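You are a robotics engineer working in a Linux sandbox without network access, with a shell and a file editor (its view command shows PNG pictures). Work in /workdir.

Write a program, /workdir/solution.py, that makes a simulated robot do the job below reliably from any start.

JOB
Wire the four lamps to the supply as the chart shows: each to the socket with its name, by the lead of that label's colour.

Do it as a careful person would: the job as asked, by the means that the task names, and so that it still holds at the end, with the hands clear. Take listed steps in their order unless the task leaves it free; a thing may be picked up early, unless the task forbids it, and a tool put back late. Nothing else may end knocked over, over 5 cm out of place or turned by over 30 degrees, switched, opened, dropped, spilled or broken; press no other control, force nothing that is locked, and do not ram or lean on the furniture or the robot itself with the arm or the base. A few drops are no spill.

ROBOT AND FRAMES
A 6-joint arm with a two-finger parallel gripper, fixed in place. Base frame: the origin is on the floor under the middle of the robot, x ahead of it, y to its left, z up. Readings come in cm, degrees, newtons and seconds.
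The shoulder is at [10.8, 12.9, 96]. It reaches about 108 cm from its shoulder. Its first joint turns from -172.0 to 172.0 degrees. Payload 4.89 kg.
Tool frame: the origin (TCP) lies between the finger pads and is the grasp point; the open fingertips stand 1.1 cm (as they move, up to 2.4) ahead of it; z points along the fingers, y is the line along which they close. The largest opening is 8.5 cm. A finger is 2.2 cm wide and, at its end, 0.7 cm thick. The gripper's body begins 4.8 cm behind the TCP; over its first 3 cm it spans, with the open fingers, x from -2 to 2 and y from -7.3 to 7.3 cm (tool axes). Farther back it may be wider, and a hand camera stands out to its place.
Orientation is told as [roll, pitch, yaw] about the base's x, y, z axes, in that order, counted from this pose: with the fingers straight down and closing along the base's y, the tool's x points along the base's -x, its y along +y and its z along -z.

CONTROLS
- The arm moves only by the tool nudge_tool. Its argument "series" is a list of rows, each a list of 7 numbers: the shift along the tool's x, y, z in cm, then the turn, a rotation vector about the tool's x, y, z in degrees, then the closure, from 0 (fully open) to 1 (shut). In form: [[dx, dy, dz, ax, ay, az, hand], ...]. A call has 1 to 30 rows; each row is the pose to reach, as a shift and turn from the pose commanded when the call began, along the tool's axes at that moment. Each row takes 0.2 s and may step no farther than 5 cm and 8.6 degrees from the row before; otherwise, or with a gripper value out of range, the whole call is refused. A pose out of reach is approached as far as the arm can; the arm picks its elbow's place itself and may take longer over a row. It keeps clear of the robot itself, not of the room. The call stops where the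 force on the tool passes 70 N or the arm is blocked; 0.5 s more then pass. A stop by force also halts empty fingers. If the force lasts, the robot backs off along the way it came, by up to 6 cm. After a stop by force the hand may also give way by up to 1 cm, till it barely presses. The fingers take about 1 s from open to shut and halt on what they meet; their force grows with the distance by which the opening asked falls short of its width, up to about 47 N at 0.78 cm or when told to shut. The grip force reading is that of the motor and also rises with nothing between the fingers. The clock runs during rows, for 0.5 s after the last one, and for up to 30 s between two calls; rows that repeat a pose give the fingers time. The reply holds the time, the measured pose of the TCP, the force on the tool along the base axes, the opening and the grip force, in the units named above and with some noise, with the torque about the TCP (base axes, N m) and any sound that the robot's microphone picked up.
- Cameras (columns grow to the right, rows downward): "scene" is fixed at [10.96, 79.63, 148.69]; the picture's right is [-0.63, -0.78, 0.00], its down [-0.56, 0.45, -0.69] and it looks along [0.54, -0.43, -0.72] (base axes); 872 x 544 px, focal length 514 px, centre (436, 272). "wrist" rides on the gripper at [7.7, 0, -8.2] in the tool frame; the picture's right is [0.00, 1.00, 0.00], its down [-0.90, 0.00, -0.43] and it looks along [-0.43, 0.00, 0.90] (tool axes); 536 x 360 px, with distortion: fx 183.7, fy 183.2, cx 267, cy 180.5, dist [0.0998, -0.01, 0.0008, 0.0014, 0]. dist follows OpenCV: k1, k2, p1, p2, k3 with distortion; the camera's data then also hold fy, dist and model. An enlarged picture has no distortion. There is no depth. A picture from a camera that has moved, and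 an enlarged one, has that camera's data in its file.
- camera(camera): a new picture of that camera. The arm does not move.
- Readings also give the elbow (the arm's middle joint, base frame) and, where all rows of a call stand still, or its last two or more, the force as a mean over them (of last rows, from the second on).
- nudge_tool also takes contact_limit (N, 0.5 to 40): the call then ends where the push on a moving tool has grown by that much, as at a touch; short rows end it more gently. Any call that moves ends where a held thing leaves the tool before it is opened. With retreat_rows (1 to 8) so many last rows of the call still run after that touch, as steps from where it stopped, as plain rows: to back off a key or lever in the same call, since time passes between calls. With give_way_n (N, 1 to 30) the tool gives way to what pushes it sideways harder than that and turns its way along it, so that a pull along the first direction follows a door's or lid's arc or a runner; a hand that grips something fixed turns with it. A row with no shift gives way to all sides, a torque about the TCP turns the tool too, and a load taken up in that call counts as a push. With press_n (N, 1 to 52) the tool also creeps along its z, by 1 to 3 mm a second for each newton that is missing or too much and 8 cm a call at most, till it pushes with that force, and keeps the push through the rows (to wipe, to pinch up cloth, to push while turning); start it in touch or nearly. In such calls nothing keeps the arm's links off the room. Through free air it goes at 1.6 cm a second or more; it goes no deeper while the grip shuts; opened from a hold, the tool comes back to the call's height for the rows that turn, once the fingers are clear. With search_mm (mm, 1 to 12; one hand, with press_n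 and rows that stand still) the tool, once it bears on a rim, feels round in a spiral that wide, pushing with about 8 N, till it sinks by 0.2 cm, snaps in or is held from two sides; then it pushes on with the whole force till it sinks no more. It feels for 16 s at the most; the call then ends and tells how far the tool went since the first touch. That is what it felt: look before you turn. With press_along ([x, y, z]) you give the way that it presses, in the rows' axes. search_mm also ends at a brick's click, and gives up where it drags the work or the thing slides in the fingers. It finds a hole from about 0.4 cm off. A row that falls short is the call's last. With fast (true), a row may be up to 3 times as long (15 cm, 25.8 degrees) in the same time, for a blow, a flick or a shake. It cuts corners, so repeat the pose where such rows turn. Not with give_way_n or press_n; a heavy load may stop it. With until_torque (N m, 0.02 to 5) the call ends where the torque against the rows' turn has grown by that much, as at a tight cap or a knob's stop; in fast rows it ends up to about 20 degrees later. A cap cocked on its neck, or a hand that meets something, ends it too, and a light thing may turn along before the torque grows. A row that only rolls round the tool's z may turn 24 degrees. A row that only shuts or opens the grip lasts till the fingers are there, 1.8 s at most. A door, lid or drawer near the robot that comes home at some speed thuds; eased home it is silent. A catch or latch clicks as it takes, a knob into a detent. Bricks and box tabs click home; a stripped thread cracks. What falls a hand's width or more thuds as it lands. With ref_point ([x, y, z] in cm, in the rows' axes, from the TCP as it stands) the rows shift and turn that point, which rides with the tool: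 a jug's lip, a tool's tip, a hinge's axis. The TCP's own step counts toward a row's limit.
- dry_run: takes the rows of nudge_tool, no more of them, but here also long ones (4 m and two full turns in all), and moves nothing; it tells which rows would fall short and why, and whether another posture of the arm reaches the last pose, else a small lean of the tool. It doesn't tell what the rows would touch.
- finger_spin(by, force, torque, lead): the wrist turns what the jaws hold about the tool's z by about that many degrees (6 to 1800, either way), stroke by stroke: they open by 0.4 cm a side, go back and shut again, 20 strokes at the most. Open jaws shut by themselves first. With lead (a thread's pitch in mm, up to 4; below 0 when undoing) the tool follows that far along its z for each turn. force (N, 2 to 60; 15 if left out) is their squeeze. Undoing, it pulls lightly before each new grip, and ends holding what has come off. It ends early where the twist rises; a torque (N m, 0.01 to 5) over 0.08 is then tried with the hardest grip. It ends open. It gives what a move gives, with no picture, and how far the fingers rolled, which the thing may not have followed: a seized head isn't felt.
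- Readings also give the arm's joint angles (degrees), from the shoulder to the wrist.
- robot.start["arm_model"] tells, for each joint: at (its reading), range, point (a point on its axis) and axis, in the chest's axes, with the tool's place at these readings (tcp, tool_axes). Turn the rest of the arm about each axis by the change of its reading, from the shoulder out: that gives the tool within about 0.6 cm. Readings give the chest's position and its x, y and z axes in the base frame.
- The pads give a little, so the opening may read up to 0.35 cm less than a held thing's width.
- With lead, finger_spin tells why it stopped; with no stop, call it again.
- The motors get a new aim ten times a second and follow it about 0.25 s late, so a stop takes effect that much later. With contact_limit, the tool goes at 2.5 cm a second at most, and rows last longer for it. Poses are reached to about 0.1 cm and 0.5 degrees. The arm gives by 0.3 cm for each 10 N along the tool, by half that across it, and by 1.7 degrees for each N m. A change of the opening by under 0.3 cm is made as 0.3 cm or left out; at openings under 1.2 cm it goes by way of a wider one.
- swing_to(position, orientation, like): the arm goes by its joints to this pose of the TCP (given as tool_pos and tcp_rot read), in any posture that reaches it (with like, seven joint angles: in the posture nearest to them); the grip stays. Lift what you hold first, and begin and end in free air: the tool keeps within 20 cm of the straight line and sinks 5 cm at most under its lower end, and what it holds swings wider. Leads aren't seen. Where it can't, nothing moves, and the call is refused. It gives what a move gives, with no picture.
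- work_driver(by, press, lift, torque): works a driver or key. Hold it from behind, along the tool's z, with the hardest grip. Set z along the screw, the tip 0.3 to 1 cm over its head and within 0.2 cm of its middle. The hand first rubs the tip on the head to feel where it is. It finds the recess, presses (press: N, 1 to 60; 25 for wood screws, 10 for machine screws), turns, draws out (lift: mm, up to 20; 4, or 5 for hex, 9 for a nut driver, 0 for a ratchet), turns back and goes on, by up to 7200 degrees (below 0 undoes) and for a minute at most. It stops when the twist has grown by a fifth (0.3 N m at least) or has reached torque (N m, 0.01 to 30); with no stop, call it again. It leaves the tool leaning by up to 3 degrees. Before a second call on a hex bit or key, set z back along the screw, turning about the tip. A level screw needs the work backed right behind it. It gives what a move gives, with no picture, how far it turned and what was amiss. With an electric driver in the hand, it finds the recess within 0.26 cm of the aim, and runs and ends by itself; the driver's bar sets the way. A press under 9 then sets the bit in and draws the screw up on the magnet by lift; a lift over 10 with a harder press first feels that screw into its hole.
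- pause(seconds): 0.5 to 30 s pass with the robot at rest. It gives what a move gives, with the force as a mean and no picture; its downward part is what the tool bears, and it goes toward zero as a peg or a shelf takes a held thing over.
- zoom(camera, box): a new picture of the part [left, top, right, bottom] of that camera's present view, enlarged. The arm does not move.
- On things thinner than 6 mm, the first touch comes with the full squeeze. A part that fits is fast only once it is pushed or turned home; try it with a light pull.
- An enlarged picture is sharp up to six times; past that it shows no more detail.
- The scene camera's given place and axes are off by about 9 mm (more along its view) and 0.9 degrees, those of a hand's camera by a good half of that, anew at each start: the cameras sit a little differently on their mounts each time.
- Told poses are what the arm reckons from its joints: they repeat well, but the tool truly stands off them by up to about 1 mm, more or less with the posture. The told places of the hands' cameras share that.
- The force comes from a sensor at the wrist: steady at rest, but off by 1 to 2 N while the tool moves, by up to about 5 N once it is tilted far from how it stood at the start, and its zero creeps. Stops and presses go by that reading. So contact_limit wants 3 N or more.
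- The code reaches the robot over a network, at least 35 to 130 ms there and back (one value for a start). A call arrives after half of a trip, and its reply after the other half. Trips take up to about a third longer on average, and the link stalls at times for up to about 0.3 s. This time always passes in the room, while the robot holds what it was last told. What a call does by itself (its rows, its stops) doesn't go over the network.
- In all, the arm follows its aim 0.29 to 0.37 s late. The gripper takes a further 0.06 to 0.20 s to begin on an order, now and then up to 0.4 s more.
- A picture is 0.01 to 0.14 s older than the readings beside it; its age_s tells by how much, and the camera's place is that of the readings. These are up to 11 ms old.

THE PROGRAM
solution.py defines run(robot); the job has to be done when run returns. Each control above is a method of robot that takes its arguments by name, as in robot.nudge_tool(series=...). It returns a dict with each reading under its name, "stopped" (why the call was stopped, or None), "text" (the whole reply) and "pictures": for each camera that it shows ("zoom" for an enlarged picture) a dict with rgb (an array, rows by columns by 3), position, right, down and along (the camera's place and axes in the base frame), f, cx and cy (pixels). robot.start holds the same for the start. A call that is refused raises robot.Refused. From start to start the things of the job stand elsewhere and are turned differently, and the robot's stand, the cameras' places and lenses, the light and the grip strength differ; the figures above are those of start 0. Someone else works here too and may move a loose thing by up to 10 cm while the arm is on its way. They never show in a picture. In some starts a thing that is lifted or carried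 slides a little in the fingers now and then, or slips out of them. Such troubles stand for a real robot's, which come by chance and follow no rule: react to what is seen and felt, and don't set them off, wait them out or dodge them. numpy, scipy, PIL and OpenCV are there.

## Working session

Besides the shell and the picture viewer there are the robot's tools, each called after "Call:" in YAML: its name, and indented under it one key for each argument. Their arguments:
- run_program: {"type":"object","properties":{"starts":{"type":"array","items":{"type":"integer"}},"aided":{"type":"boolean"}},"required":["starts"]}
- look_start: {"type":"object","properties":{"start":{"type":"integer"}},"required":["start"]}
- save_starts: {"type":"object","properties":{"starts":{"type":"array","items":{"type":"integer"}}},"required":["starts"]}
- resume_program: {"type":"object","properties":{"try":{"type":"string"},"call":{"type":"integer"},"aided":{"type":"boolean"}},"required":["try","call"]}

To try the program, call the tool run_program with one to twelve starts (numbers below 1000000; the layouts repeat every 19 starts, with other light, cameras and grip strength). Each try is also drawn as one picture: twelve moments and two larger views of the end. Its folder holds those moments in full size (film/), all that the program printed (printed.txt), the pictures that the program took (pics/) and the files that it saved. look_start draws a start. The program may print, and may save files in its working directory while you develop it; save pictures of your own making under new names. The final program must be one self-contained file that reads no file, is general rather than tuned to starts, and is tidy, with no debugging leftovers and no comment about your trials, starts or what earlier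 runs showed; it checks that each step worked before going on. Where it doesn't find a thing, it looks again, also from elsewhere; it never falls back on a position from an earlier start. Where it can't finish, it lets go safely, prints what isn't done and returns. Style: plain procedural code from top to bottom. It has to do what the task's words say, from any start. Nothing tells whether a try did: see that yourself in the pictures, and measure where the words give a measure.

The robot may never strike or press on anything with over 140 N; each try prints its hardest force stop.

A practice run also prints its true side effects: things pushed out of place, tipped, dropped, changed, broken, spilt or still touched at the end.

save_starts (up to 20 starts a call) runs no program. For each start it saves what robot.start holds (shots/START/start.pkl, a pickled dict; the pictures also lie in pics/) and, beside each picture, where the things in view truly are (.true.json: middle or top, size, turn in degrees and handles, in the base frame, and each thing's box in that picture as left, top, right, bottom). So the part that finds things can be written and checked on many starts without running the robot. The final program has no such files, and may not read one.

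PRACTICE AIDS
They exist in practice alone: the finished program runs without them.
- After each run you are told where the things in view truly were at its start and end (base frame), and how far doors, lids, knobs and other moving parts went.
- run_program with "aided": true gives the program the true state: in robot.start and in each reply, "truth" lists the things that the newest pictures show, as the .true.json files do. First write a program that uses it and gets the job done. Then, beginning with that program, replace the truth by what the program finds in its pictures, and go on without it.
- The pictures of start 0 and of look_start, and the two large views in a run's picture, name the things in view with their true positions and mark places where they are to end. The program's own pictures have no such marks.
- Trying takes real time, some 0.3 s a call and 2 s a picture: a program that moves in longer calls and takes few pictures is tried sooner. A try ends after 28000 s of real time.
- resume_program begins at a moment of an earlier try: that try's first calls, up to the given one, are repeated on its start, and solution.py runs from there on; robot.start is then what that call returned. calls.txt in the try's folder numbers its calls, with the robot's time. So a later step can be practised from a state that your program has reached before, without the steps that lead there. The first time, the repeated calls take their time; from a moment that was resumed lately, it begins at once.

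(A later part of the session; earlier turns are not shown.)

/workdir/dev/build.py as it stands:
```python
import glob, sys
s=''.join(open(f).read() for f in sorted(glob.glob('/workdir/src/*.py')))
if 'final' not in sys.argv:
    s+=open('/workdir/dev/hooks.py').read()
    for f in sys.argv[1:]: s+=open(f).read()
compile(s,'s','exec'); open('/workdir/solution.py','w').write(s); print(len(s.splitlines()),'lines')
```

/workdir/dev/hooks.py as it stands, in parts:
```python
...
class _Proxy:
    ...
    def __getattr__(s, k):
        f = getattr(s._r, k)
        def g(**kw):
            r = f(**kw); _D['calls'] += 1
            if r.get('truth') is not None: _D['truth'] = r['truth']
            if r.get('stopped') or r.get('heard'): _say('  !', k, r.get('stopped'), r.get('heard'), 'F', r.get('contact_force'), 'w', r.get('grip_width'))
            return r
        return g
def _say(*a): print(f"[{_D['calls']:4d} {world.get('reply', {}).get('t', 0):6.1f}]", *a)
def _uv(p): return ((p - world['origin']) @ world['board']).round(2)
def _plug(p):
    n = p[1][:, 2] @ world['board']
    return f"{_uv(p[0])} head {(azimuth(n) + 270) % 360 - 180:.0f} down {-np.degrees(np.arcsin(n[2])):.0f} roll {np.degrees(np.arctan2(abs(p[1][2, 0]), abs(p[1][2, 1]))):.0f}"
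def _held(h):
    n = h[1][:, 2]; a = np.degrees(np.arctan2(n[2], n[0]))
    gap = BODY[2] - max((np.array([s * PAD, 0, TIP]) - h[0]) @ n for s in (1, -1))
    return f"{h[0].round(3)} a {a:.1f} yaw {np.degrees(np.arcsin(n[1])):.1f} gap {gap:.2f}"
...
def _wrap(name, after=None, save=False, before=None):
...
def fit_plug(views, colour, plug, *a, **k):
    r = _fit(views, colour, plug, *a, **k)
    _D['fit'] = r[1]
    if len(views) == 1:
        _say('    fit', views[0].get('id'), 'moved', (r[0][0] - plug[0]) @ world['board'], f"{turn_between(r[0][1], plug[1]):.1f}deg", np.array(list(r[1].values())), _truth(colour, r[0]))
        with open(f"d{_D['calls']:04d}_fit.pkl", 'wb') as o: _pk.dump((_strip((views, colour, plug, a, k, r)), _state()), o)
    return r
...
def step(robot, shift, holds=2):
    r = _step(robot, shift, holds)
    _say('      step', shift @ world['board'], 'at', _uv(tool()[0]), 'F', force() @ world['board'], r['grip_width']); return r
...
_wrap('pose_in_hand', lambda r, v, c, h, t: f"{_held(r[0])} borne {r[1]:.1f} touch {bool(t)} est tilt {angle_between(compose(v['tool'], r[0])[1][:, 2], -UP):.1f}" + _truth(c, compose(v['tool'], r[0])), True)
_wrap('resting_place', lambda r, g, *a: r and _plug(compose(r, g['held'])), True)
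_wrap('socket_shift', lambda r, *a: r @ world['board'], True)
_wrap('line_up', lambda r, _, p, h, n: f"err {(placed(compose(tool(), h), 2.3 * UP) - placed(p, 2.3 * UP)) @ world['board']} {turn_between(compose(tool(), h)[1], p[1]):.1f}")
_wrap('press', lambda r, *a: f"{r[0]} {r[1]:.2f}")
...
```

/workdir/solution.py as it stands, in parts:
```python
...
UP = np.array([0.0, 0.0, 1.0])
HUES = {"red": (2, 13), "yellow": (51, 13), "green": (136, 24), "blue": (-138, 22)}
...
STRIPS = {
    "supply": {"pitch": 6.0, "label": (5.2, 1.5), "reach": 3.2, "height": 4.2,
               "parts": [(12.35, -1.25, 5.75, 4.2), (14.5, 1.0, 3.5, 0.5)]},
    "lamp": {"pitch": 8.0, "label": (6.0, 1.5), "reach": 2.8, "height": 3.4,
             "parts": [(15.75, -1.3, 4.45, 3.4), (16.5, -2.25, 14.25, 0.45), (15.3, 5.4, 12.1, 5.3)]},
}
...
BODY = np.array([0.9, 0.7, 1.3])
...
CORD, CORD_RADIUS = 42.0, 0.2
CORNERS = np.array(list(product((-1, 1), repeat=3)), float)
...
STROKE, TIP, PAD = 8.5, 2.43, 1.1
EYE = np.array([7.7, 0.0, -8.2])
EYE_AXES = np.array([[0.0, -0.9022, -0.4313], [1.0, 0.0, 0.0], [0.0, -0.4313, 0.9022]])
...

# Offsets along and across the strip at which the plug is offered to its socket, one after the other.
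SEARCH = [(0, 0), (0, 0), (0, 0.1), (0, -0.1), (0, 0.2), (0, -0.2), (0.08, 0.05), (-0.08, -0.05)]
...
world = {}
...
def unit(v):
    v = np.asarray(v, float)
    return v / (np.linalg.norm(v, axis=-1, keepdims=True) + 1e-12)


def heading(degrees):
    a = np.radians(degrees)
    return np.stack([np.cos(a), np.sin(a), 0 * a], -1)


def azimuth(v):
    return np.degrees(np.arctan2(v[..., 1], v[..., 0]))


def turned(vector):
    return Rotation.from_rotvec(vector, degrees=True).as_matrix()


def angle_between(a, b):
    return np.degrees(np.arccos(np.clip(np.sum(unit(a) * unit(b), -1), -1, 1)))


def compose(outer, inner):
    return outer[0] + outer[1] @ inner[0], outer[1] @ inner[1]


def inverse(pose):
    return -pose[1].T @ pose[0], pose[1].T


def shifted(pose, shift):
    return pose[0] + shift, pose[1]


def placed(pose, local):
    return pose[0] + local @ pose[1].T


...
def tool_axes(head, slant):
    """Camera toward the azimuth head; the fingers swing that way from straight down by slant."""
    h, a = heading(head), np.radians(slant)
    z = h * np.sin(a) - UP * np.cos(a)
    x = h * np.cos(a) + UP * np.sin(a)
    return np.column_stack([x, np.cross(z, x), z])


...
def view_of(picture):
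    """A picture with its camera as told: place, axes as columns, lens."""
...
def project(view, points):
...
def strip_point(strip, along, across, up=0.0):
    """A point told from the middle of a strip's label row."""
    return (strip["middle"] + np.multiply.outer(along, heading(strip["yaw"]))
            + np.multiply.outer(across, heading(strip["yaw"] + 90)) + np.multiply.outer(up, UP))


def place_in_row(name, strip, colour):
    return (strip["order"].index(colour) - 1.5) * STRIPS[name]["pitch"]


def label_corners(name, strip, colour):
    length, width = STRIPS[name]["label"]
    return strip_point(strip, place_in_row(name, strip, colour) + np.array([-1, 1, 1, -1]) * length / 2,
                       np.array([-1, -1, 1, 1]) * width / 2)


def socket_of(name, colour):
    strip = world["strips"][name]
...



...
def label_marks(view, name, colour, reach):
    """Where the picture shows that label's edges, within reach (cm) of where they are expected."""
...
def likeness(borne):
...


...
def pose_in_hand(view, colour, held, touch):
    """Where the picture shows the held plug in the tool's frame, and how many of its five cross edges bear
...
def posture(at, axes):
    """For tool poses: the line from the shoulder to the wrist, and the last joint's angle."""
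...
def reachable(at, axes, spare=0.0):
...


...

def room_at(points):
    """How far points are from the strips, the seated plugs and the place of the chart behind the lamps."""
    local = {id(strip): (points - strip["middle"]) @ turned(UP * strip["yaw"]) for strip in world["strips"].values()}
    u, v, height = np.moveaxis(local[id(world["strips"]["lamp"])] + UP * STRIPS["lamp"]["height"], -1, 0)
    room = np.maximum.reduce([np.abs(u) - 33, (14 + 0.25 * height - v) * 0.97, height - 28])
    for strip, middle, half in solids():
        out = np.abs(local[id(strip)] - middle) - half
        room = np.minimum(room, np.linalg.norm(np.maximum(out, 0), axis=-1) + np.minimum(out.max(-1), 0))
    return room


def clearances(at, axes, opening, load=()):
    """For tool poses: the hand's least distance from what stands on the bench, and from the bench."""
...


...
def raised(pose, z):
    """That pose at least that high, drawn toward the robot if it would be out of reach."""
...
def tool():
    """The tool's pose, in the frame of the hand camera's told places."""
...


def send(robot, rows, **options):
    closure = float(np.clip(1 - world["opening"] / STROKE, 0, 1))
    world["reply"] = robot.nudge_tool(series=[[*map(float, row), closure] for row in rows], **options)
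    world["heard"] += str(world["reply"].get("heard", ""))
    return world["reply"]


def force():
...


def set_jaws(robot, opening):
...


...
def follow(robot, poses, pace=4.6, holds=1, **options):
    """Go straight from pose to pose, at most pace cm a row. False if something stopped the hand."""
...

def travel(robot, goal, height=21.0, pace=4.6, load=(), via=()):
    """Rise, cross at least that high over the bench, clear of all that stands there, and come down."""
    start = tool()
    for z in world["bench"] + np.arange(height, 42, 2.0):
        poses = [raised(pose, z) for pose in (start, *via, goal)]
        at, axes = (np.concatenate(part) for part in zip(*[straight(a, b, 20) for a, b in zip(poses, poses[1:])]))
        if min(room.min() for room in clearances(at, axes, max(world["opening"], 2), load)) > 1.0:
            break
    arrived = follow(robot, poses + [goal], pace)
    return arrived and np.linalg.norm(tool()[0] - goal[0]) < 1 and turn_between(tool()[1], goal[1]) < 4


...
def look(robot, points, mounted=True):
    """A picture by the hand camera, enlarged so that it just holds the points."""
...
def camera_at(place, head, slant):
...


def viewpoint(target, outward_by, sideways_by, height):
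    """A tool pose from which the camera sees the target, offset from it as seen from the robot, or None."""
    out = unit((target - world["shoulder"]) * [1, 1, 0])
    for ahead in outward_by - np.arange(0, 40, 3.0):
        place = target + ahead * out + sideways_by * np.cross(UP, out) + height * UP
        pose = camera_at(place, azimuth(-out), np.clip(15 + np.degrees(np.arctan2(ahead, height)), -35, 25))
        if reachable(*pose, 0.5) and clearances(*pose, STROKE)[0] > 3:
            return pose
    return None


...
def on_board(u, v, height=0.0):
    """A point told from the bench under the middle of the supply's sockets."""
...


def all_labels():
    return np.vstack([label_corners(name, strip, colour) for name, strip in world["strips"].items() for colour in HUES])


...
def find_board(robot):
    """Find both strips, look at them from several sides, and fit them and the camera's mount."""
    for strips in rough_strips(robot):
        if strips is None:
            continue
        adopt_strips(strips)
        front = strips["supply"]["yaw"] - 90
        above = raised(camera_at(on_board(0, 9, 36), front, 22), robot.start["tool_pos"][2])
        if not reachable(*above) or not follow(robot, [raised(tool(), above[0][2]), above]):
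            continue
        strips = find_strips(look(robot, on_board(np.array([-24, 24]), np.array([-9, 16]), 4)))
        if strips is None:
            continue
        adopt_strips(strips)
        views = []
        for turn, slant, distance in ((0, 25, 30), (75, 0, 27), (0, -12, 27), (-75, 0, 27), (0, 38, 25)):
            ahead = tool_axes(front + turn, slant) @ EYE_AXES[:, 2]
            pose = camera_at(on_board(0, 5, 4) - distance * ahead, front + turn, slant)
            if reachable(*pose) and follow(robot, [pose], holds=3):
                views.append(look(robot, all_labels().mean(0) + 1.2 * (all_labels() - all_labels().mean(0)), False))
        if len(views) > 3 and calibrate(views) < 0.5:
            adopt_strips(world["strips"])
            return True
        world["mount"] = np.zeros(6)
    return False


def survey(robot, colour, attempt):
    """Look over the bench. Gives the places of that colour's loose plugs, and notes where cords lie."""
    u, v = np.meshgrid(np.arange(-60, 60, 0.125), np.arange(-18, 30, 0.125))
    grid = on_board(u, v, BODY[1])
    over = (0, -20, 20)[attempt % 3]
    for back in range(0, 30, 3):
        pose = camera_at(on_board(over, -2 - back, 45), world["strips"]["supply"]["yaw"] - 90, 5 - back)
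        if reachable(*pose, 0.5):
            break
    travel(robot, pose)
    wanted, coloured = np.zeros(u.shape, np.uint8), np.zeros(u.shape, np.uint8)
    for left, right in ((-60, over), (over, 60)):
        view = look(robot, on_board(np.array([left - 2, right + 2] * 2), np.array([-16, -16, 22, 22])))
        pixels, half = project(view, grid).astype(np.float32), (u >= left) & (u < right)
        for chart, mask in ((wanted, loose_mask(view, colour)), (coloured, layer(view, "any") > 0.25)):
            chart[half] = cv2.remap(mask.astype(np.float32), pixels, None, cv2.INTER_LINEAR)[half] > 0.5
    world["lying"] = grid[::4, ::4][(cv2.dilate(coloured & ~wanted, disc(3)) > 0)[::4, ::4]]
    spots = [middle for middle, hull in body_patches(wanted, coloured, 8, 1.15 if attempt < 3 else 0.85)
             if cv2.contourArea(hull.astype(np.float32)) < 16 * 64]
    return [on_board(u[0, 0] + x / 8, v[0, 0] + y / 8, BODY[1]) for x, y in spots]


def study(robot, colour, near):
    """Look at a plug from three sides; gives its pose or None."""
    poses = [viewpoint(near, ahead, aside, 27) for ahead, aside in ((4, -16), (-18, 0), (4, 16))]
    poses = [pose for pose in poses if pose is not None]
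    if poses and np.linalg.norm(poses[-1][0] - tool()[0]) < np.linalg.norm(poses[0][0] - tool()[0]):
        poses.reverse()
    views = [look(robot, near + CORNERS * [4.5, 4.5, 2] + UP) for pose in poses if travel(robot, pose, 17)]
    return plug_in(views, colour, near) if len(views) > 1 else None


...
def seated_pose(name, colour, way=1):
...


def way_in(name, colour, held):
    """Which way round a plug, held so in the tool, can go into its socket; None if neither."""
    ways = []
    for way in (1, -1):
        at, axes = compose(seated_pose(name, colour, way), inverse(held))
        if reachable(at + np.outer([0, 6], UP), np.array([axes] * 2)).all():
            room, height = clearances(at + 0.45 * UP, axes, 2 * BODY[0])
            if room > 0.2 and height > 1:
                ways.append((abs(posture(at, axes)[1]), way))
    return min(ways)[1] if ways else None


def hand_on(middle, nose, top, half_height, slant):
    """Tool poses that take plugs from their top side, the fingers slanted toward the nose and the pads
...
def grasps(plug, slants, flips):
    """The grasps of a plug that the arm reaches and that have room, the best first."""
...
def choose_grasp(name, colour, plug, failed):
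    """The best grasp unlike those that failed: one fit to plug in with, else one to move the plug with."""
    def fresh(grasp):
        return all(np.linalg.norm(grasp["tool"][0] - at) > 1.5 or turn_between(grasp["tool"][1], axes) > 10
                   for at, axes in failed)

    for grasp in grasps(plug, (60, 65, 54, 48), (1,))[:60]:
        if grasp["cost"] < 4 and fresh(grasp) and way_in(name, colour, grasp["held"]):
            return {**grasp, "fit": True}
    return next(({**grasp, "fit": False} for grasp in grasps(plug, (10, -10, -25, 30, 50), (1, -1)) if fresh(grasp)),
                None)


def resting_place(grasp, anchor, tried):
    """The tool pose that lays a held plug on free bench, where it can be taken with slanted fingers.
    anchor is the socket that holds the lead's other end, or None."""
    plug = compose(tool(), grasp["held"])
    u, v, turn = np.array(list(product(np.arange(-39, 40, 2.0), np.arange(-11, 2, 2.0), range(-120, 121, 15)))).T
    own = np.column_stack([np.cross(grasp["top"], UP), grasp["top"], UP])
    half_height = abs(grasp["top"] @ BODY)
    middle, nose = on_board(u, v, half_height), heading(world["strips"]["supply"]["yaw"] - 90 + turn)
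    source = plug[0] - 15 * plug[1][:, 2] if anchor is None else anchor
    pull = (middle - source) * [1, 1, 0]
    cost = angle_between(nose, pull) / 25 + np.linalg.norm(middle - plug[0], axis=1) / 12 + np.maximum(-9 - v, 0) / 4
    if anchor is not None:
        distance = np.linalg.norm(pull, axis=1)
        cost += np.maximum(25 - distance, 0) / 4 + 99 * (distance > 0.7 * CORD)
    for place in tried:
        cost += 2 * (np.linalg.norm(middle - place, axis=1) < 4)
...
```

```bash
cd /workdir && cat > /tmp/p3.py <<'E'
def sub(path, old, new):
    s=open(path).read()
    assert s.count(old)==1, (path, old, s.count(old))
    open(path,'w').write(s.replace(old,new))
A,D,E,F,G=('src/%s.py'%n for n in ('a_base','d_arm','e_find','f_plan','g_work'))
sub(A,'''# Offsets along''','''# How far the fingers may slant from square to the plug toward its nose when it is taken for each strip.
SLANTS = {"supply": (60, 65, 54, 48, 42), "lamp": (60, 65, 54, 48)}

# Offsets along''')
sub(D,'''def room_at(points):''','''def outside(local, half):
    """How far points, told from the middle of a box, are outside it."""
    out = np.abs(local) - half
    return np.linalg.norm(np.maximum(out, 0), axis=-1) + np.minimum(out.max(-1), 0)


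def room_at(points):''')
sub(D,'''        out = np.abs(local[id(strip)] - middle) - half
        room = np.minimum(room, np.linalg.norm(np.maximum(out, 0), axis=-1) + np.minimum(out.max(-1), 0))
    return room
''','''        room = np.minimum(room, outside(local[id(strip)] - middle, half))
    return room


def room_from_cords(points):
    """The same, also from the space in which the cords of seated plugs arch."""
    if not world["seated"]:
        return room_at(points)
    return np.minimum(room_at(points), outside(in_board(points) - [0, 8, 0], [17, 12, 24]))
''')
sub(D,'''    world["heard"] += str(world["reply"].get("heard", ""))
''','''    world["heard"] += str(world["reply"].get("heard", ""))
    world["popped"] |= "pop" in world["heard"]
''')
sub(D,'''def travel(robot, goal, height=21.0, pace=4.6, load=(), via=()):
    """Rise, cross at least that high over the bench, clear of all that stands there, and come down."""
    start = tool()''','''def travel(robot, goal, height=17.0, load=(), via=()):
    """Rise, cross at least that high over the bench, clear of all that stands there, and come down.
    The empty hand also keeps over the cords; with a load it goes gently and stops if the cord holds it back."""
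    start, room = tool(), room_at if load else room_from_cords''')
sub(D,'''        if min(room.min() for room in clearances(at, axes, max(world["opening"], 2), load)) > 1.0:
            break
    arrived = follow(robot, poses + [goal], pace)
''','''        if np.min(clearances(at, axes, max(world["opening"], 2), load, room)) > 1.0:
            break
    arrived = follow(robot, poses + [goal], 2.5, contact_limit=12) if load else follow(robot, poses + [goal])
''')
sub(D,'''def viewpoint(target, outward_by, sideways_by, height):''','''def looking_at(target, distance, head, slant):
    return camera_at(target - distance * tool_axes(head, slant) @ EYE_AXES[:, 2], head, slant)


def viewpoint(target, outward_by, sideways_by):''')
sub(D,'''    for ahead in outward_by - np.arange(0, 40, 3.0):
''','''    for ahead, height in product(outward_by - np.arange(0, 40, 3.0), (27, 32, 37)):
''')
sub(D,'''clearances(*pose, STROKE)[0] > 3:''','''clearances(*pose, STROKE, (), room_from_cords)[0] > 1.5:''')

sub(E,'''def all_labels():''','''def in_board(points):
    return (points - world["origin"]) @ world["board"]


def facing_robot():
    return world["strips"]["supply"]["yaw"] - 90


def all_labels():''')
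sub(E,'''        front = strips["supply"]["yaw"] - 90
        above = raised(camera_at(on_board(0, 9, 36), front, 22), robot.start["tool_pos"][2])
        if not reachable(*above) or not follow(robot, [raised(tool(), above[0][2]), above]):
            continue
''','''        poses = [looking_at(on_board(0, 11, 3), 34, facing_robot(), slant) for slant in (20, 10, 0, -10, -20)]
        above = raised(next((pose for pose in poses if reachable(*pose, 1.0)), poses[-1]), robot.start["tool_pos"][2])
        if not follow(robot, [raised(tool(), above[0][2]), above]):
            continue
''')
sub(E,'''            ahead = tool_axes(front + turn, slant) @ EYE_AXES[:, 2]
            pose = camera_at(on_board(0, 5, 4) - distance * ahead, front + turn, slant)
''','''            pose = looking_at(on_board(0, 5, 4), distance, facing_robot() + turn, slant)
''')
sub(E,'''world["strips"]["supply"]["yaw"] - 90, 5 - back)''','''facing_robot(), 5 - back)''')
sub(E,'''    return [on_board(u[0, 0] + x / 8, v[0, 0] + y / 8, BODY[1]) for x, y in spots]
''','''    places = [on_board(u[0, 0] + x / 8, v[0, 0] + y / 8, BODY[1]) for x, y in spots]
    return sorted(places, key=lambda place: np.linalg.norm((in_board(place) - [0, -6, 0]) * [1, 1.3, 0]))
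''')
sub(E,'''viewpoint(near, ahead, aside, 27)''','''viewpoint(near, ahead, aside)''')
sub(E,'''travel(robot, pose, 17)]''','''travel(robot, pose)]''')

sub(F,'''def way_in(name, colour, held):
    """Which way round a plug, held so in the tool, can go into its socket; None if neither."""
    ways = []
    for way in (1, -1):
        at, axes = compose(seated_pose(name, colour, way), inverse(held))
        if reachable(at + np.outer([0, 6], UP), np.array([axes] * 2)).all():
            room, height = clearances(at + 0.45 * UP, axes, 2 * BODY[0])
            if room > 0.2 and height > 1:
                ways.append((abs(posture(at, axes)[1]), way))
    return min(ways)[1] if ways else None
''','''def anchor_of(colour):
    """The socket in which one end of that lead is seated, or None."""
    return next((socket_of(name, colour) for name in STRIPS if (name, colour) in world["seated"]), None)


def way_in(name, colour, held, tail):
    """Which way round a plug, held so in the tool, can go into its socket; None if neither.
    The camera has to see the label, and is best kept away from tail, where the cord runs to."""
    ways = []
    for way in (1, -1):
        at, axes = compose(seated_pose(name, colour, way), inverse(held))
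        camera_side = unit(axes @ EYE * [1, 1, 0])
        if camera_side @ world["board"][:, 1] < 0.5 and reachable(at + np.outer([0, 6], UP), np.array([axes] * 2)).all():
            room, height = clearances(at + 0.45 * UP, axes, 2 * BODY[0])
            if room > 0.2 and height > 1:
                ways.append((camera_side @ (tail - at), way))
    return min(ways)[1] if ways else None
''')
sub(F,'''    for grasp in grasps(plug, (60, 65, 54, 48), (1,))[:60]:
        if grasp["cost"] < 4 and fresh(grasp) and way_in(name, colour, grasp["held"]):''','''    for grasp in grasps(plug, SLANTS[name], (1,))[:60]:
        if grasp["cost"] < 4 and fresh(grasp) and way_in(name, colour, grasp["held"], plug[0]):''')
sub(F,'''def resting_place(grasp, anchor, tried):
    """The tool pose that lays a held plug on free bench, where it can be taken with slanted fingers.
    anchor is the socket that holds the lead's other end, or None."""
    plug = compose(tool(), grasp["held"])
    u, v, turn = np.array(list(product(np.arange(-39, 40, 2.0), np.arange(-11, 2, 2.0), range(-120, 121, 15)))).T
''','''def resting_place(name, colour, grasp, tried):
    """The tool pose that lays a held plug on free bench, where it can be taken with slanted fingers."""
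    plug, anchor = compose(tool(), grasp["held"]), anchor_of(colour)
    u, v, turn = np.array(list(product(np.arange(-39, 40, 1.5), np.arange(-11, 6, 2.0), range(-120, 121, 15)))).T
''')
s=open(F).read(); i=s.index("    middle, nose = on_board(u, v, half_height)")
s=s[:i]+'''    middle, nose = on_board(u, v, half_height), heading(facing_robot() + turn)
    source = plug[0] - 15 * plug[1][:, 2] if anchor is None else anchor
    pull = (middle - source) * [1, 1, 0]
    cost = angle_between(nose, pull) / 25 + np.linalg.norm(middle - plug[0], axis=1) / 12 + np.maximum(-9 - v, 0) / 4
    if anchor is not None:
        distance = np.linalg.norm(pull, axis=1)
        cost += np.maximum(25 - distance, 0) / 4 + np.maximum(distance - 29, 0) / 3 + 99 * (distance > 0.77 * CORD)
    for place in tried:
        cost += 2 * (np.linalg.norm(middle - place, axis=1) < 4)
    if len(world["lying"]):
        cost += np.maximum(4 - cKDTree(world["lying"]).query(middle)[0], 0)
    axes = np.stack([np.cross(UP, nose), np.broadcast_to(UP, nose.shape), nose], -1) @ own.T @ grasp["held"][1].T
    at = middle - axes @ grasp["held"][0]
    good = np.flatnonzero(reachable(at + 3 * UP, axes) & (room_at(middle) > 3.5) & (cost < 50))
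    good = good[np.argsort(cost[good])[:1500]]
    room, height = clearances(at[good], axes[good], 3.4)
    at[good] += np.outer(np.maximum(0.1 - clearances(at[good], axes[good], 2.0)[1], 0), UP)
    good, choices = good[(room > 1.0) & (height > -1.0)], []
    for extra, slant in ((0, SLANTS[name][0]), (1.2, SLANTS[name][-1])):
        fit = good
        for off in (-10, 10):
            place, frame = hand_on(middle[fit] - 1.2 * nose[fit] + 0.45 * UP, nose[fit] @ turned(UP * off), UP,
                                   half_height, np.full(len(fit), slant))
            room, height = clearances(place, frame, 3.4)
            fit = fit[reachable(place + 3.5 * UP, frame, 1.0) & (room > 0.7) & (height > -0.5)]
        choices += [(cost[i] + extra, i) for i in fit[:1]]
    return (at[min(choices)[1]], axes[min(choices)[1]]) if choices else None
'''
open(F,'w').write(s)
E
python3 /tmp/p3.py && cat > src/g_work.py <<'E'


# ---------------------------------------------------------------- handling a plug

def around(plug, size=2.9):
    return plug[0] + size * np.vstack([np.eye(3), -np.eye(3)])


def holding():
    return world["opening"] == 0 and 2 * BODY[1] - 0.25 < world["reply"]["grip_width"] < 2.5


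def note_faces(grasp):
    """Note by which faces the jaws hold the plug, which may have rolled. False if they hold it by its edges."""
    width, other = world["reply"]["grip_width"] + 0.04, 2 * (BODY[0] + BODY[1]) - grasp["width"]
    if abs(width - other) < 0.14:
        quarter = turned(90 * UP).round()
        grasp.update(width=other, held=(grasp["held"][0], grasp["held"][1] @ quarter), top=grasp["top"] @ quarter)
    return abs(width - grasp["width"]) < 0.14


def let_go(robot, opening):
    """Open the jaws and draw the hand out backward."""
    set_jaws(robot, opening)
    here = tool()
    follow(robot, [raised(shifted(here, 6 * unit(UP - here[1][:, 2])), 0)], 2.0, contact_limit=6)


def take(robot, colour, plug, grasp):
    """Close the jaws on the plug, following it if it gives way. False if they don't get it."""
    goal, world["opening"] = grasp["tool"], grasp["opening"]
    if not travel(robot, shifted(goal, 3.5 * UP)):
        return False
    for height in (3.5, 0):
        tip = 2 if abs(plug[1][2, 2]) < 0.1 else 8
        now, borne = fit_plug([look(robot, around(plug, 3.4))], colour, plug, (0.6, 0.6, 0.04 * tip, tip / 2, tip / 2, 12),
                              reaches=(0.6, 0.4, 0.2, 0.1, 0.06))
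        if likeness(borne) < 0.5:
            if height:
                return False
            break
        moved = compose(now, compose(inverse(plug), goal))
        moved = shifted(moved, UP * max(clearances(*goal, 2)[1].clip(max=0.13) - clearances(*moved, 2)[1], 0))
        if not height and np.linalg.norm(moved[0] - goal[0]) < 0.15:
            break
        if clearances(*moved, grasp["opening"])[0] < 0 or not reachable(*moved, -0.8):
            return False
        goal, plug = moved, now
        if not follow(robot, [shifted(goal, 0.6 * height * UP), goal], 0.5, contact_limit=8):
            if tool()[0][2] > goal[0][2] + 0.6:
                return False
    set_jaws(robot, 0)
    return holding()


def carry(robot, grasp, goal, height, via=()):
    """Take the held plug to a tool pose, by a higher way if something holds it back."""
    load = [np.r_[placed(grasp["held"], UP * along), 1.0] for along in (0, 1.4)]
    return any(holding() and travel(robot, goal, height + extra, load, via) for extra in (0, 6, 12))


def put_down(robot, name, colour, grasp, tried):
    """Lay the held plug where it is better to take, or else where it was. Gives the place."""
    for goal in (resting_place(name, colour, grasp, tried), grasp["tool"]):
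        if goal is not None and carry(robot, grasp, shifted(goal, 1.5 * UP), 6):
            follow(robot, [goal], 0.4, contact_limit=5)
            break
    place = compose(tool(), grasp["held"])[0]
    let_go(robot, max(grasp["width"], world["reply"]["grip_width"]) + 1.6)
    return place


def socket_shift(view, name, colour):
    """How far the label in this picture shows its socket to lie from where it is reckoned."""
    strip, shift = world["strips"][name], np.zeros(3)
    pivot = np.array([place_in_row(name, strip, colour), STRIPS[name]["reach"], 0])
    centre = socket_of(name, colour) - strip["middle"]

    def misses(x, local, normals, pixels):
        points = strip_point({**strip, "yaw": strip["yaw"] + x[3]}, *(local - pivot).T) + centre + x[:3]
        return np.r_[np.sum((project(view, points) - pixels) * normals, -1) / 2, x / [0.15, 0.15, 0.15, 0.5]]

    for reach in (0.25, 0.12, 0.06):
        marks = label_marks({**view, "at": view["at"] - shift}, name, colour, reach)
        if len(marks[0]) < 12:
            return np.zeros(3)
        shift = least_squares(misses, np.r_[shift, 0], args=marks, loss="cauchy", f_scale=2 * reach / 0.12).x[:3]
    return shift


def line_up(robot, plug, held, back):
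    """Bring the held plug's tip to its place in that pose. The joints stick in small moves, so a miss is
    made good by backing off that far and coming in afresh."""
    follow(robot, [compose(plug, inverse(held))], 1.0, holds=2)
    for _ in range(3):
        miss = placed(compose(tool(), held), 2.3 * UP) - placed(plug, 2.3 * UP)
        if np.linalg.norm(miss[:2]) < 0.035:
            break
        send(robot, [np.r_[(k * back - miss) @ tool()[1], 0, 0, 0] for k in (0.5, 1, 1, 0.5, 0, 0, 0)])


def press(robot, seat, held):
    """Push the plug down, giving way sideways, till it snaps, bears on the rim or takes the full force.
    Ends with the push eased off. Gives whether it snapped, and how far it stands over its seat."""
    step(robot, np.zeros(3), 1)
    rest, aim, world["heard"] = force(), tool()[0], ""
    shift = -UP * max(compose(tool(), held)[0][2] - seat[0][2] - 0.75, 0.25)
    for _ in range(16):
        step(robot, shift)
        aim, felt = aim + shift, force() - rest
        proud = compose(tool(), held)[0][2] - seat[0][2]
        if "snap" in world["heard"] or felt[2] > (8 if proud > 0.75 else 20 if proud > 0.65 else 50) or proud < -0.4:
            break
        shift = np.r_[np.clip(0.012 * felt[:2], -0.08, 0.08), -0.3 if felt[2] < 15 else -0.45]
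    snapped = "snap" in world["heard"]
    step(robot, (tool()[0] - aim) * [0.3, 0.3, 1] - 0.03 * UP, 1)
    return snapped, proud


def check_hold(robot, colour, grasp, touch=None):
    """Look at the held plug and note how it lies in the hand. False if it isn't seen squarely there."""
    if not (holding() and note_faces(grasp)):
        return False
    view = look(robot, placed(compose(tool(), grasp["held"]), CORNERS * [1.0, 0.4, 3.0]))
    held, borne = pose_in_hand(view, colour, grasp["held"], touch)
    if borne > 1.7:
        grasp["held"] = held
    return borne > 1.7


def gate(name, colour, pose):
    """For a pose at a socket, that pose in front of the supply from which the hand comes in between the cords.
    None for the inner lamps, which are reached from above."""
    u, v, _ = in_board(socket_of(name, colour))
    if name == "lamp" and abs(u) < STRIPS["lamp"]["pitch"]:
        return None
    return shifted(pose, world["board"] @ [4 * np.sign(u) * (name == "lamp"), -7 - v, 0])


def bring_over(robot, name, colour, grasp, seat):
    """Carry the held plug over its socket, passing in front of the supply so that the cord stays off the camera."""
    here, over = tool(), compose(shifted(seat, 3.5 * UP), inverse(grasp["held"]))
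    entry = gate(name, colour, over)
    if entry is None:
        return carry(robot, grasp, over, 26 if any(key == "supply" for key, _ in world["seated"]) else 14)
    swing = azimuth(here[1][:, 1]) - azimuth(over[1][:, 1])
    front = on_board(np.clip(in_board(here[0])[0], -18, 18), -8, 0), turned(UP * swing) @ over[1]
    return carry(robot, grasp, over, 11 if name == "supply" else 14, [front, entry])


def come_clear(robot, name, colour):
    """Draw the empty hand back and up till no cord can hang on it. If one does, turn the camera to the middle
    of the board and back away from under the cord."""
    here, top = tool(), world["bench"] + 30
    out = gate(name, colour, here) or here
    if follow(robot, [out, raised(out, top)], contact_limit=4):
        return
    outward_side = np.sign(in_board(here[0])[0])
    for side, limit in ((outward_side, 4), (-outward_side, 4), (outward_side, 20)):
        axes = tool_axes(facing_robot() - 90 * side, -30)
        follow(robot, [(on_board(in_board(here[0])[0], 4, 17), axes)], contact_limit=8)
        out = raised((on_board(24 * side, 4, 17), axes), 0)
        if follow(robot, [out, raised(out, top)], contact_limit=limit):
            return


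def plug_in_socket(robot, name, colour, grasp):
    """Carry the held plug over its socket and push it home. False if it is still in the hand, or lost."""
    tail, touched = grasp["tool"][0] if anchor_of(colour) is None else anchor_of(colour), None
    way = way_in(name, colour, grasp["held"], tail)
    if way is None or not bring_over(robot, name, colour, grasp, seated_pose(name, colour, way)):
        return False
    seat = seated_pose(name, colour, way)
    for along, across in SEARCH:
        back = 1.7 * unit((placed(tool(), EYE) - seat[0]) * [1, 1, 0]) + 0.45 * UP
        follow(robot, [compose(shifted(seat, 1.35 * UP + back), inverse(grasp["held"]))], 1.0, holds=2)
        view = look(robot, label_corners(name, world["strips"][name], colour) + 0.4 * CORNERS[:, None])
        seat, width = shifted(seated_pose(name, colour, way), socket_shift(view, name, colour)), grasp["width"]
        check_hold(robot, colour, grasp, touched and (touched, seat[0][2] - BODY[2]))
        if not holding() or grasp["width"] != width or way_in(name, colour, grasp["held"], tail) != way:
            break
        line_up(robot, shifted(seat, world["board"] @ [along, across, 1.35]), grasp["held"], back)
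        snapped, proud = press(robot, seat, grasp["held"])
        if not snapped and proud < 0.65:
            set_jaws(robot, grasp["width"] + 0.5)
            step(robot, 0.4 * UP, 0)
            set_jaws(robot, 0)
            grasp["held"] = compose(inverse(tool()), shifted(seat, proud * UP))
            snapped, proud = press(robot, seat, grasp["held"])
        if snapped or proud < 0.2:
            world["seated"].add((name, colour))
            let_go(robot, grasp["width"] + 1.4)
            come_clear(robot, name, colour)
            return True
        touched = tool() if proud > 0.8 else None
        step(robot, (1.6 - proud) * UP, 0)
    follow(robot, [shifted(tool(), 5 * UP)], 1.5, contact_limit=12)
    return False


# ---------------------------------------------------------------- the job

def seat_under(colour, plug):
    """The strip in whose socket a plug in that pose sits home, or None."""
    for name in STRIPS:
        off = plug[0] - seated_pose(name, colour)[0]
        if np.linalg.norm(off[:2]) < 0.35 and off[2] < 0.25 and plug[1][2, 2] < -0.98:
            return name
    return None


def inspect(robot):
    """Look at the seated plugs, from up to three sides, and strike off those that are not seen to be home."""
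    doubted, world["popped"], world["heard"] = set(world["seated"]), False, ""
    for turn in (0, 35, -35):
        pose = looking_at(on_board(0, 12.5, 5), 40, facing_robot() + turn, -20)
        if doubted and reachable(*pose) and travel(robot, pose):
            for name, colour in sorted(doubted):
                seat = seated_pose(name, colour)
                plug, borne = fit_plug([look(robot, around(seat, 3.5))], colour, seat, (0.1, 0.1, 0.4, 1, 1, 1),
                                       reaches=(0.4, 0.2, 0.1, 0.06))
                if borne["body"] > 0.5 and seat_under(colour, plug):
                    doubted.remove((name, colour))
    world["seated"] -= doubted


def connect(robot, name, colour):
    """Get a loose plug of that colour into that socket, in several attempts."""
    near, failed, tried, misses = None, [], [], 0
    for _ in range(10):
        places, near, grasp = survey(robot, colour, misses) if near is None else [near], None, None
        for place in places[:4]:
            plug = study(robot, colour, place)
            if plug and seat_under(colour, plug):
                world["seated"].add((seat_under(colour, plug), colour))
            elif plug:
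                grasp = choose_grasp(name, colour, plug, failed)
            if (name, colour) in world["seated"]:
                return
            if grasp:
                break
        if not grasp:
            misses += 1
            continue
        if not take(robot, colour, plug, grasp):
            failed.append(grasp["tool"])
            let_go(robot, grasp["opening"])
            near = plug[0]
            continue
        follow(robot, [raised(shifted(tool(), 2.5 * UP), 0)], 1.5)
        if note_faces(grasp) and grasp["fit"] and check_hold(robot, colour, grasp):
            if plug_in_socket(robot, name, colour, grasp):
                return
        if holding():
            near = put_down(robot, name, colour, grasp, tried)
            tried.append(near)
        else:
            let_go(robot, grasp["opening"])


def open_sockets():
    """The sockets still to fill. The hand reaches the inner lamps over the supply, so they come first;
    the outer lamps are reached round the supply's ends."""
    order = world["strips"]["lamp"]["order"]
    inner, outer = (order[2], order[1]), (order[0], order[3])
    sockets = [*product(("lamp", "supply"), inner), *((name, colour) for colour in outer for name in ("supply", "lamp"))]
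    return [socket for socket in sockets if socket not in world["seated"]]


def wire_up(robot):
    """Fill every socket, look over the work, and go over what has come loose."""
    tries = {}
    while True:
        waiting = [socket for socket in open_sockets() if tries.get(socket, 0) < 3]
        if not waiting:
            return
        socket = min(waiting, key=lambda socket: tries.get(socket, 0) > 1)
        tries[socket] = tries.get(socket, 0) + 1
        connect(robot, *socket)
        if world["popped"] or len(waiting) == 1:
            inspect(robot)


def run(robot):
    world.update(reply=robot.start, offset=np.zeros(3), mount=np.zeros(6), opening=STROKE, heard="", popped=False,
                 seated=set(), lens=view_of(robot.start["pictures"]["wrist"]),
                 shoulder=np.add(robot.start["chest position"], robot.start["arm_model"]["point"][0]))
    try:
        if find_board(robot):
            wire_up(robot)
        else:
            print("The supply and the lamps were not found.")
    except robot.Refused as refusal:
        print(f"The robot refused a call: {refusal}")
        let_go(robot, 3.5)
    for colour, name in product(HUES, STRIPS):
        if (name, colour) not in world["seated"]:
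            print(f"Not done: the {colour} lead is not in its {name} socket.")
E
python3 - <<'E'
s=open('/workdir/dev/hooks.py').read()
s=s.replace("""_wrap('resting_place', lambda r, g, *a:""","""_wrap('resting_place', lambda r, n, c, g, *a:""")
s=s.replace("""_wrap('line_up', lambda r, _, p, h, n:""","""_wrap('bring_over', lambda r, *a: f"{r} at {_uv(tool()[0])}")
_wrap('come_clear', lambda r, *a: f"at {_uv(tool()[0])}")
_wrap('inspect', lambda r, *a: f"open {open_sockets()}", True)
_wrap('line_up', lambda r, _, p, h, n:""")
s=s.replace("""lambda r, _, n, c: f"======= {n} {c} {r}\"""","""lambda r, _, n, c: f"======= {n} {c} {(n, c) in world['seated']}\"""")
s=s.replace("""        return g
def _say""","""        return g
_let_go = let_go
def let_go(robot, opening):
    _let_go(robot, opening)
    robot.zoom(camera='scene', box=_box(robot))
def _box(robot):
    c = project(view_of(robot.start['pictures']['scene']), on_board(0, 4, 10)); c = np.clip(c, [200, 125], [671, 418])
    return [float(x) for x in (c[0] - 200, c[1] - 125, c[0] + 200, c[1] + 125)]
def _say""")
s=s.replace("""'F', r.get('contact_force'), 'w', r.get('grip_width'))""","""'F', r.get('contact_force'), 'w', r.get('grip_width'), 'at', _uv(np.array(r['tool_pos'])) if 'origin' in world else '')""")
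open('/workdir/dev/hooks.py','w').write(s)
E
python3 dev/build.py; python3 -m pyflakes solution.py 2>/dev/null | head
```

```text
1425 lines
```

Call:
run_program:
  starts: [3]
  aided: true

```text
start 3: the program ran to its end; ended at 957 s after 496 calls; force stops 0; side effects: none; picture: runs/015_start3/film.png
truly, at the start (base frame, cm): blue test lead middle [47.1, 73.5, 74.3]; blue plug middle [38.1, 64.2, 74.7], turned -33.0 degrees; blue plug middle [42.2, 61.6, 74.7], turned -33.0 degrees; red test lead middle [46.0, 59.3, 74.3]; red plug middle [35.6, 51.4, 74.7], turned -35.0 degrees; red plug middle [39.5, 48.7, 74.7], turned -35.0 degrees; green test lead middle [80.5, 28.9, 74.3]; green plug middle [72.3, 19.0, 74.7], turned -29.0 degrees; green plug middle [76.5, 16.7, 74.7], turned -29.0 degrees; yellow test lead middle [100.3, 18.0, 74.3]; yellow plug middle [87.6, 16.1, 74.7], turned -71.0 degrees; yellow plug middle [89.1, 11.6, 74.7], turned -71.0 degrees
truly, at the end (base frame, cm): blue test lead middle [67.0, 41.3, 86.5]; blue plug middle [75.0, 36.8, 78.7], turned -45.0 degrees; blue plug middle [59.8, 34.3, 79.5], turned -45.0 degrees; red test lead middle [61.8, 50.3, 83.1]; red plug middle [51.3, 42.8, 79.5], turned -45.0 degrees; red plug middle [69.3, 42.5, 78.7], turned -43.0 degrees; green test lead middle [71.4, 40.5, 83.2]; green plug middle [63.6, 48.1, 78.7], turned -47.0 degrees; green plug middle [64.0, 30.1, 79.5], turned -44.0 degrees; yellow test lead middle [63.5, 45.4, 84.8]; yellow plug middle [55.5, 38.6, 79.5], turned -45.0 degrees; yellow plug middle [58.0, 53.7, 78.7], turned 135.0 degrees
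06  0.07  0.02] tilt 89
[ 464  876.0]     fit 464 moved [-0.   -0.01 -0.05] 0.5deg [0.96 1.   1.  ]  | err [-0.06  0.06 -0.03] tilt 90
[ 465  877.9] take -> True width 1.79 
[ 467  879.3] pose_in_hand -> [-0.55  0.06  2.12] a 60.7 yaw 0.1 gap 0.23 borne 5.0 touch False est tilt 89.4 | err [-0.03  0.12  0.12] tilt 90 
[ 469  913.0] bring_over -> True at [12.08 10.87  9.59] 
[ 471  914.8] socket_shift -> [-0.03  0.06  0.03] 
[ 472  914.8] pose_in_hand -> [-0.56  0.07  2.14] a 60.1 yaw 0.2 gap 0.22 borne 4.5 touch False est tilt 0.9 | err [-0.12  0.13 -0.02] tilt 1 (1.6s)
[ 475  922.4] line_up -> err [ 0.01 -0.03  0.05] 0.2 
[ 476  923.6]       step [0. 0. 0.] at [12.05 11.    7.62] F [-0.09 -1.18  2.99] 1.79
[ 477  924.9]       step [ 0.    0.   -0.65] at [12.05 11.01  7.14] F [-0.43 -0.37  5.8 ] 1.79
[ 478  926.2]       step [-0.    0.01 -0.3 ] at [12.02 11.03  6.89] F [-0.69 -1.05  8.58] 1.79
[ 479  927.6]       step [-0.01  0.   -0.3 ] at [12.04 11.02  6.76] F [-1.05 -1.84 10.57] 1.79
[ 480  928.9]       step [-0.01 -0.01 -0.3 ] at [12.03 11.    6.7 ] F [-1.36 -2.5  14.72] 1.79
[ 481  930.2]       step [-0.02 -0.02 -0.3 ] at [12.02 10.98  6.62] F [-1.99 -3.32 18.73] 1.79
[ 482  930.2]   ! nudge_tool None snap F [-2.9, -0.3, 19.1] w 1.79 at [12.02 10.83  6.19]
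[ 482  931.6]       step [-0.02 -0.03 -0.45] at [12.02 10.98  6.17] F [-1.65 -2.23 18.87] 1.79
[ 483  932.7]       step [0.01 0.01 0.82] at [12.03 11.    6.18] F [0.21 0.07 5.5 ] 1.79
[ 483  932.7] press -> True -0.03 
[ 487  953.0] come_clear -> at [ 15.91 -10.02  30.1 ] 
[ 487  953.0] connect -> ======= lamp blue True (5.5s)
[ 489  954.8]     fit 489 moved [0.01 0.02 0.07] 0.5deg [0.89 0.5  0.38]  | err [-0.11  0.05  0.07] tilt 0
[ 490  954.8]     fit 490 moved [ 0.01 -0.    0.09] 0.8deg [0.85 0.33 1.  ]  | err [-0.06  0.1   0.09] tilt 0
[ 491  954.8]     fit 491 moved [0.01 0.02 0.07] 0.6deg [0.56 0.17 1.  ]  | err [-0.05  0.04  0.08] tilt 0
[ 492  954.8]     fit 492 moved [0.06 0.03 0.07] 1.2deg [0.86 0.17 0.38]  | err [-0.1   0.14  0.08] tilt 1
[ 493  954.8]     fit 493 moved [-0.01  0.01  0.05] 0.5deg [1. 0. 1.]  | err [-0.16  0.04  0.14] tilt 1
[ 494  954.8]     fit 494 moved [-0.02  0.03  0.04] 0.4deg [1. 0. 1.]  | err [-0.11  0.05  0.13] tilt 1
[ 495  954.8]     fit 495 moved [ 0.07 -0.02  0.18] 0.9deg [1. 0. 1.]  | err [-0.05  0.    0.27] tilt 2
[ 496  954.8]     fit 496 moved [-0.   -0.02  0.1 ] 0.6deg [1.  0.5 1. ]  | err [-0.06  0.01  0.19] tilt 1
[ 496  954.8] inspect -> open [] (2.2s)
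```

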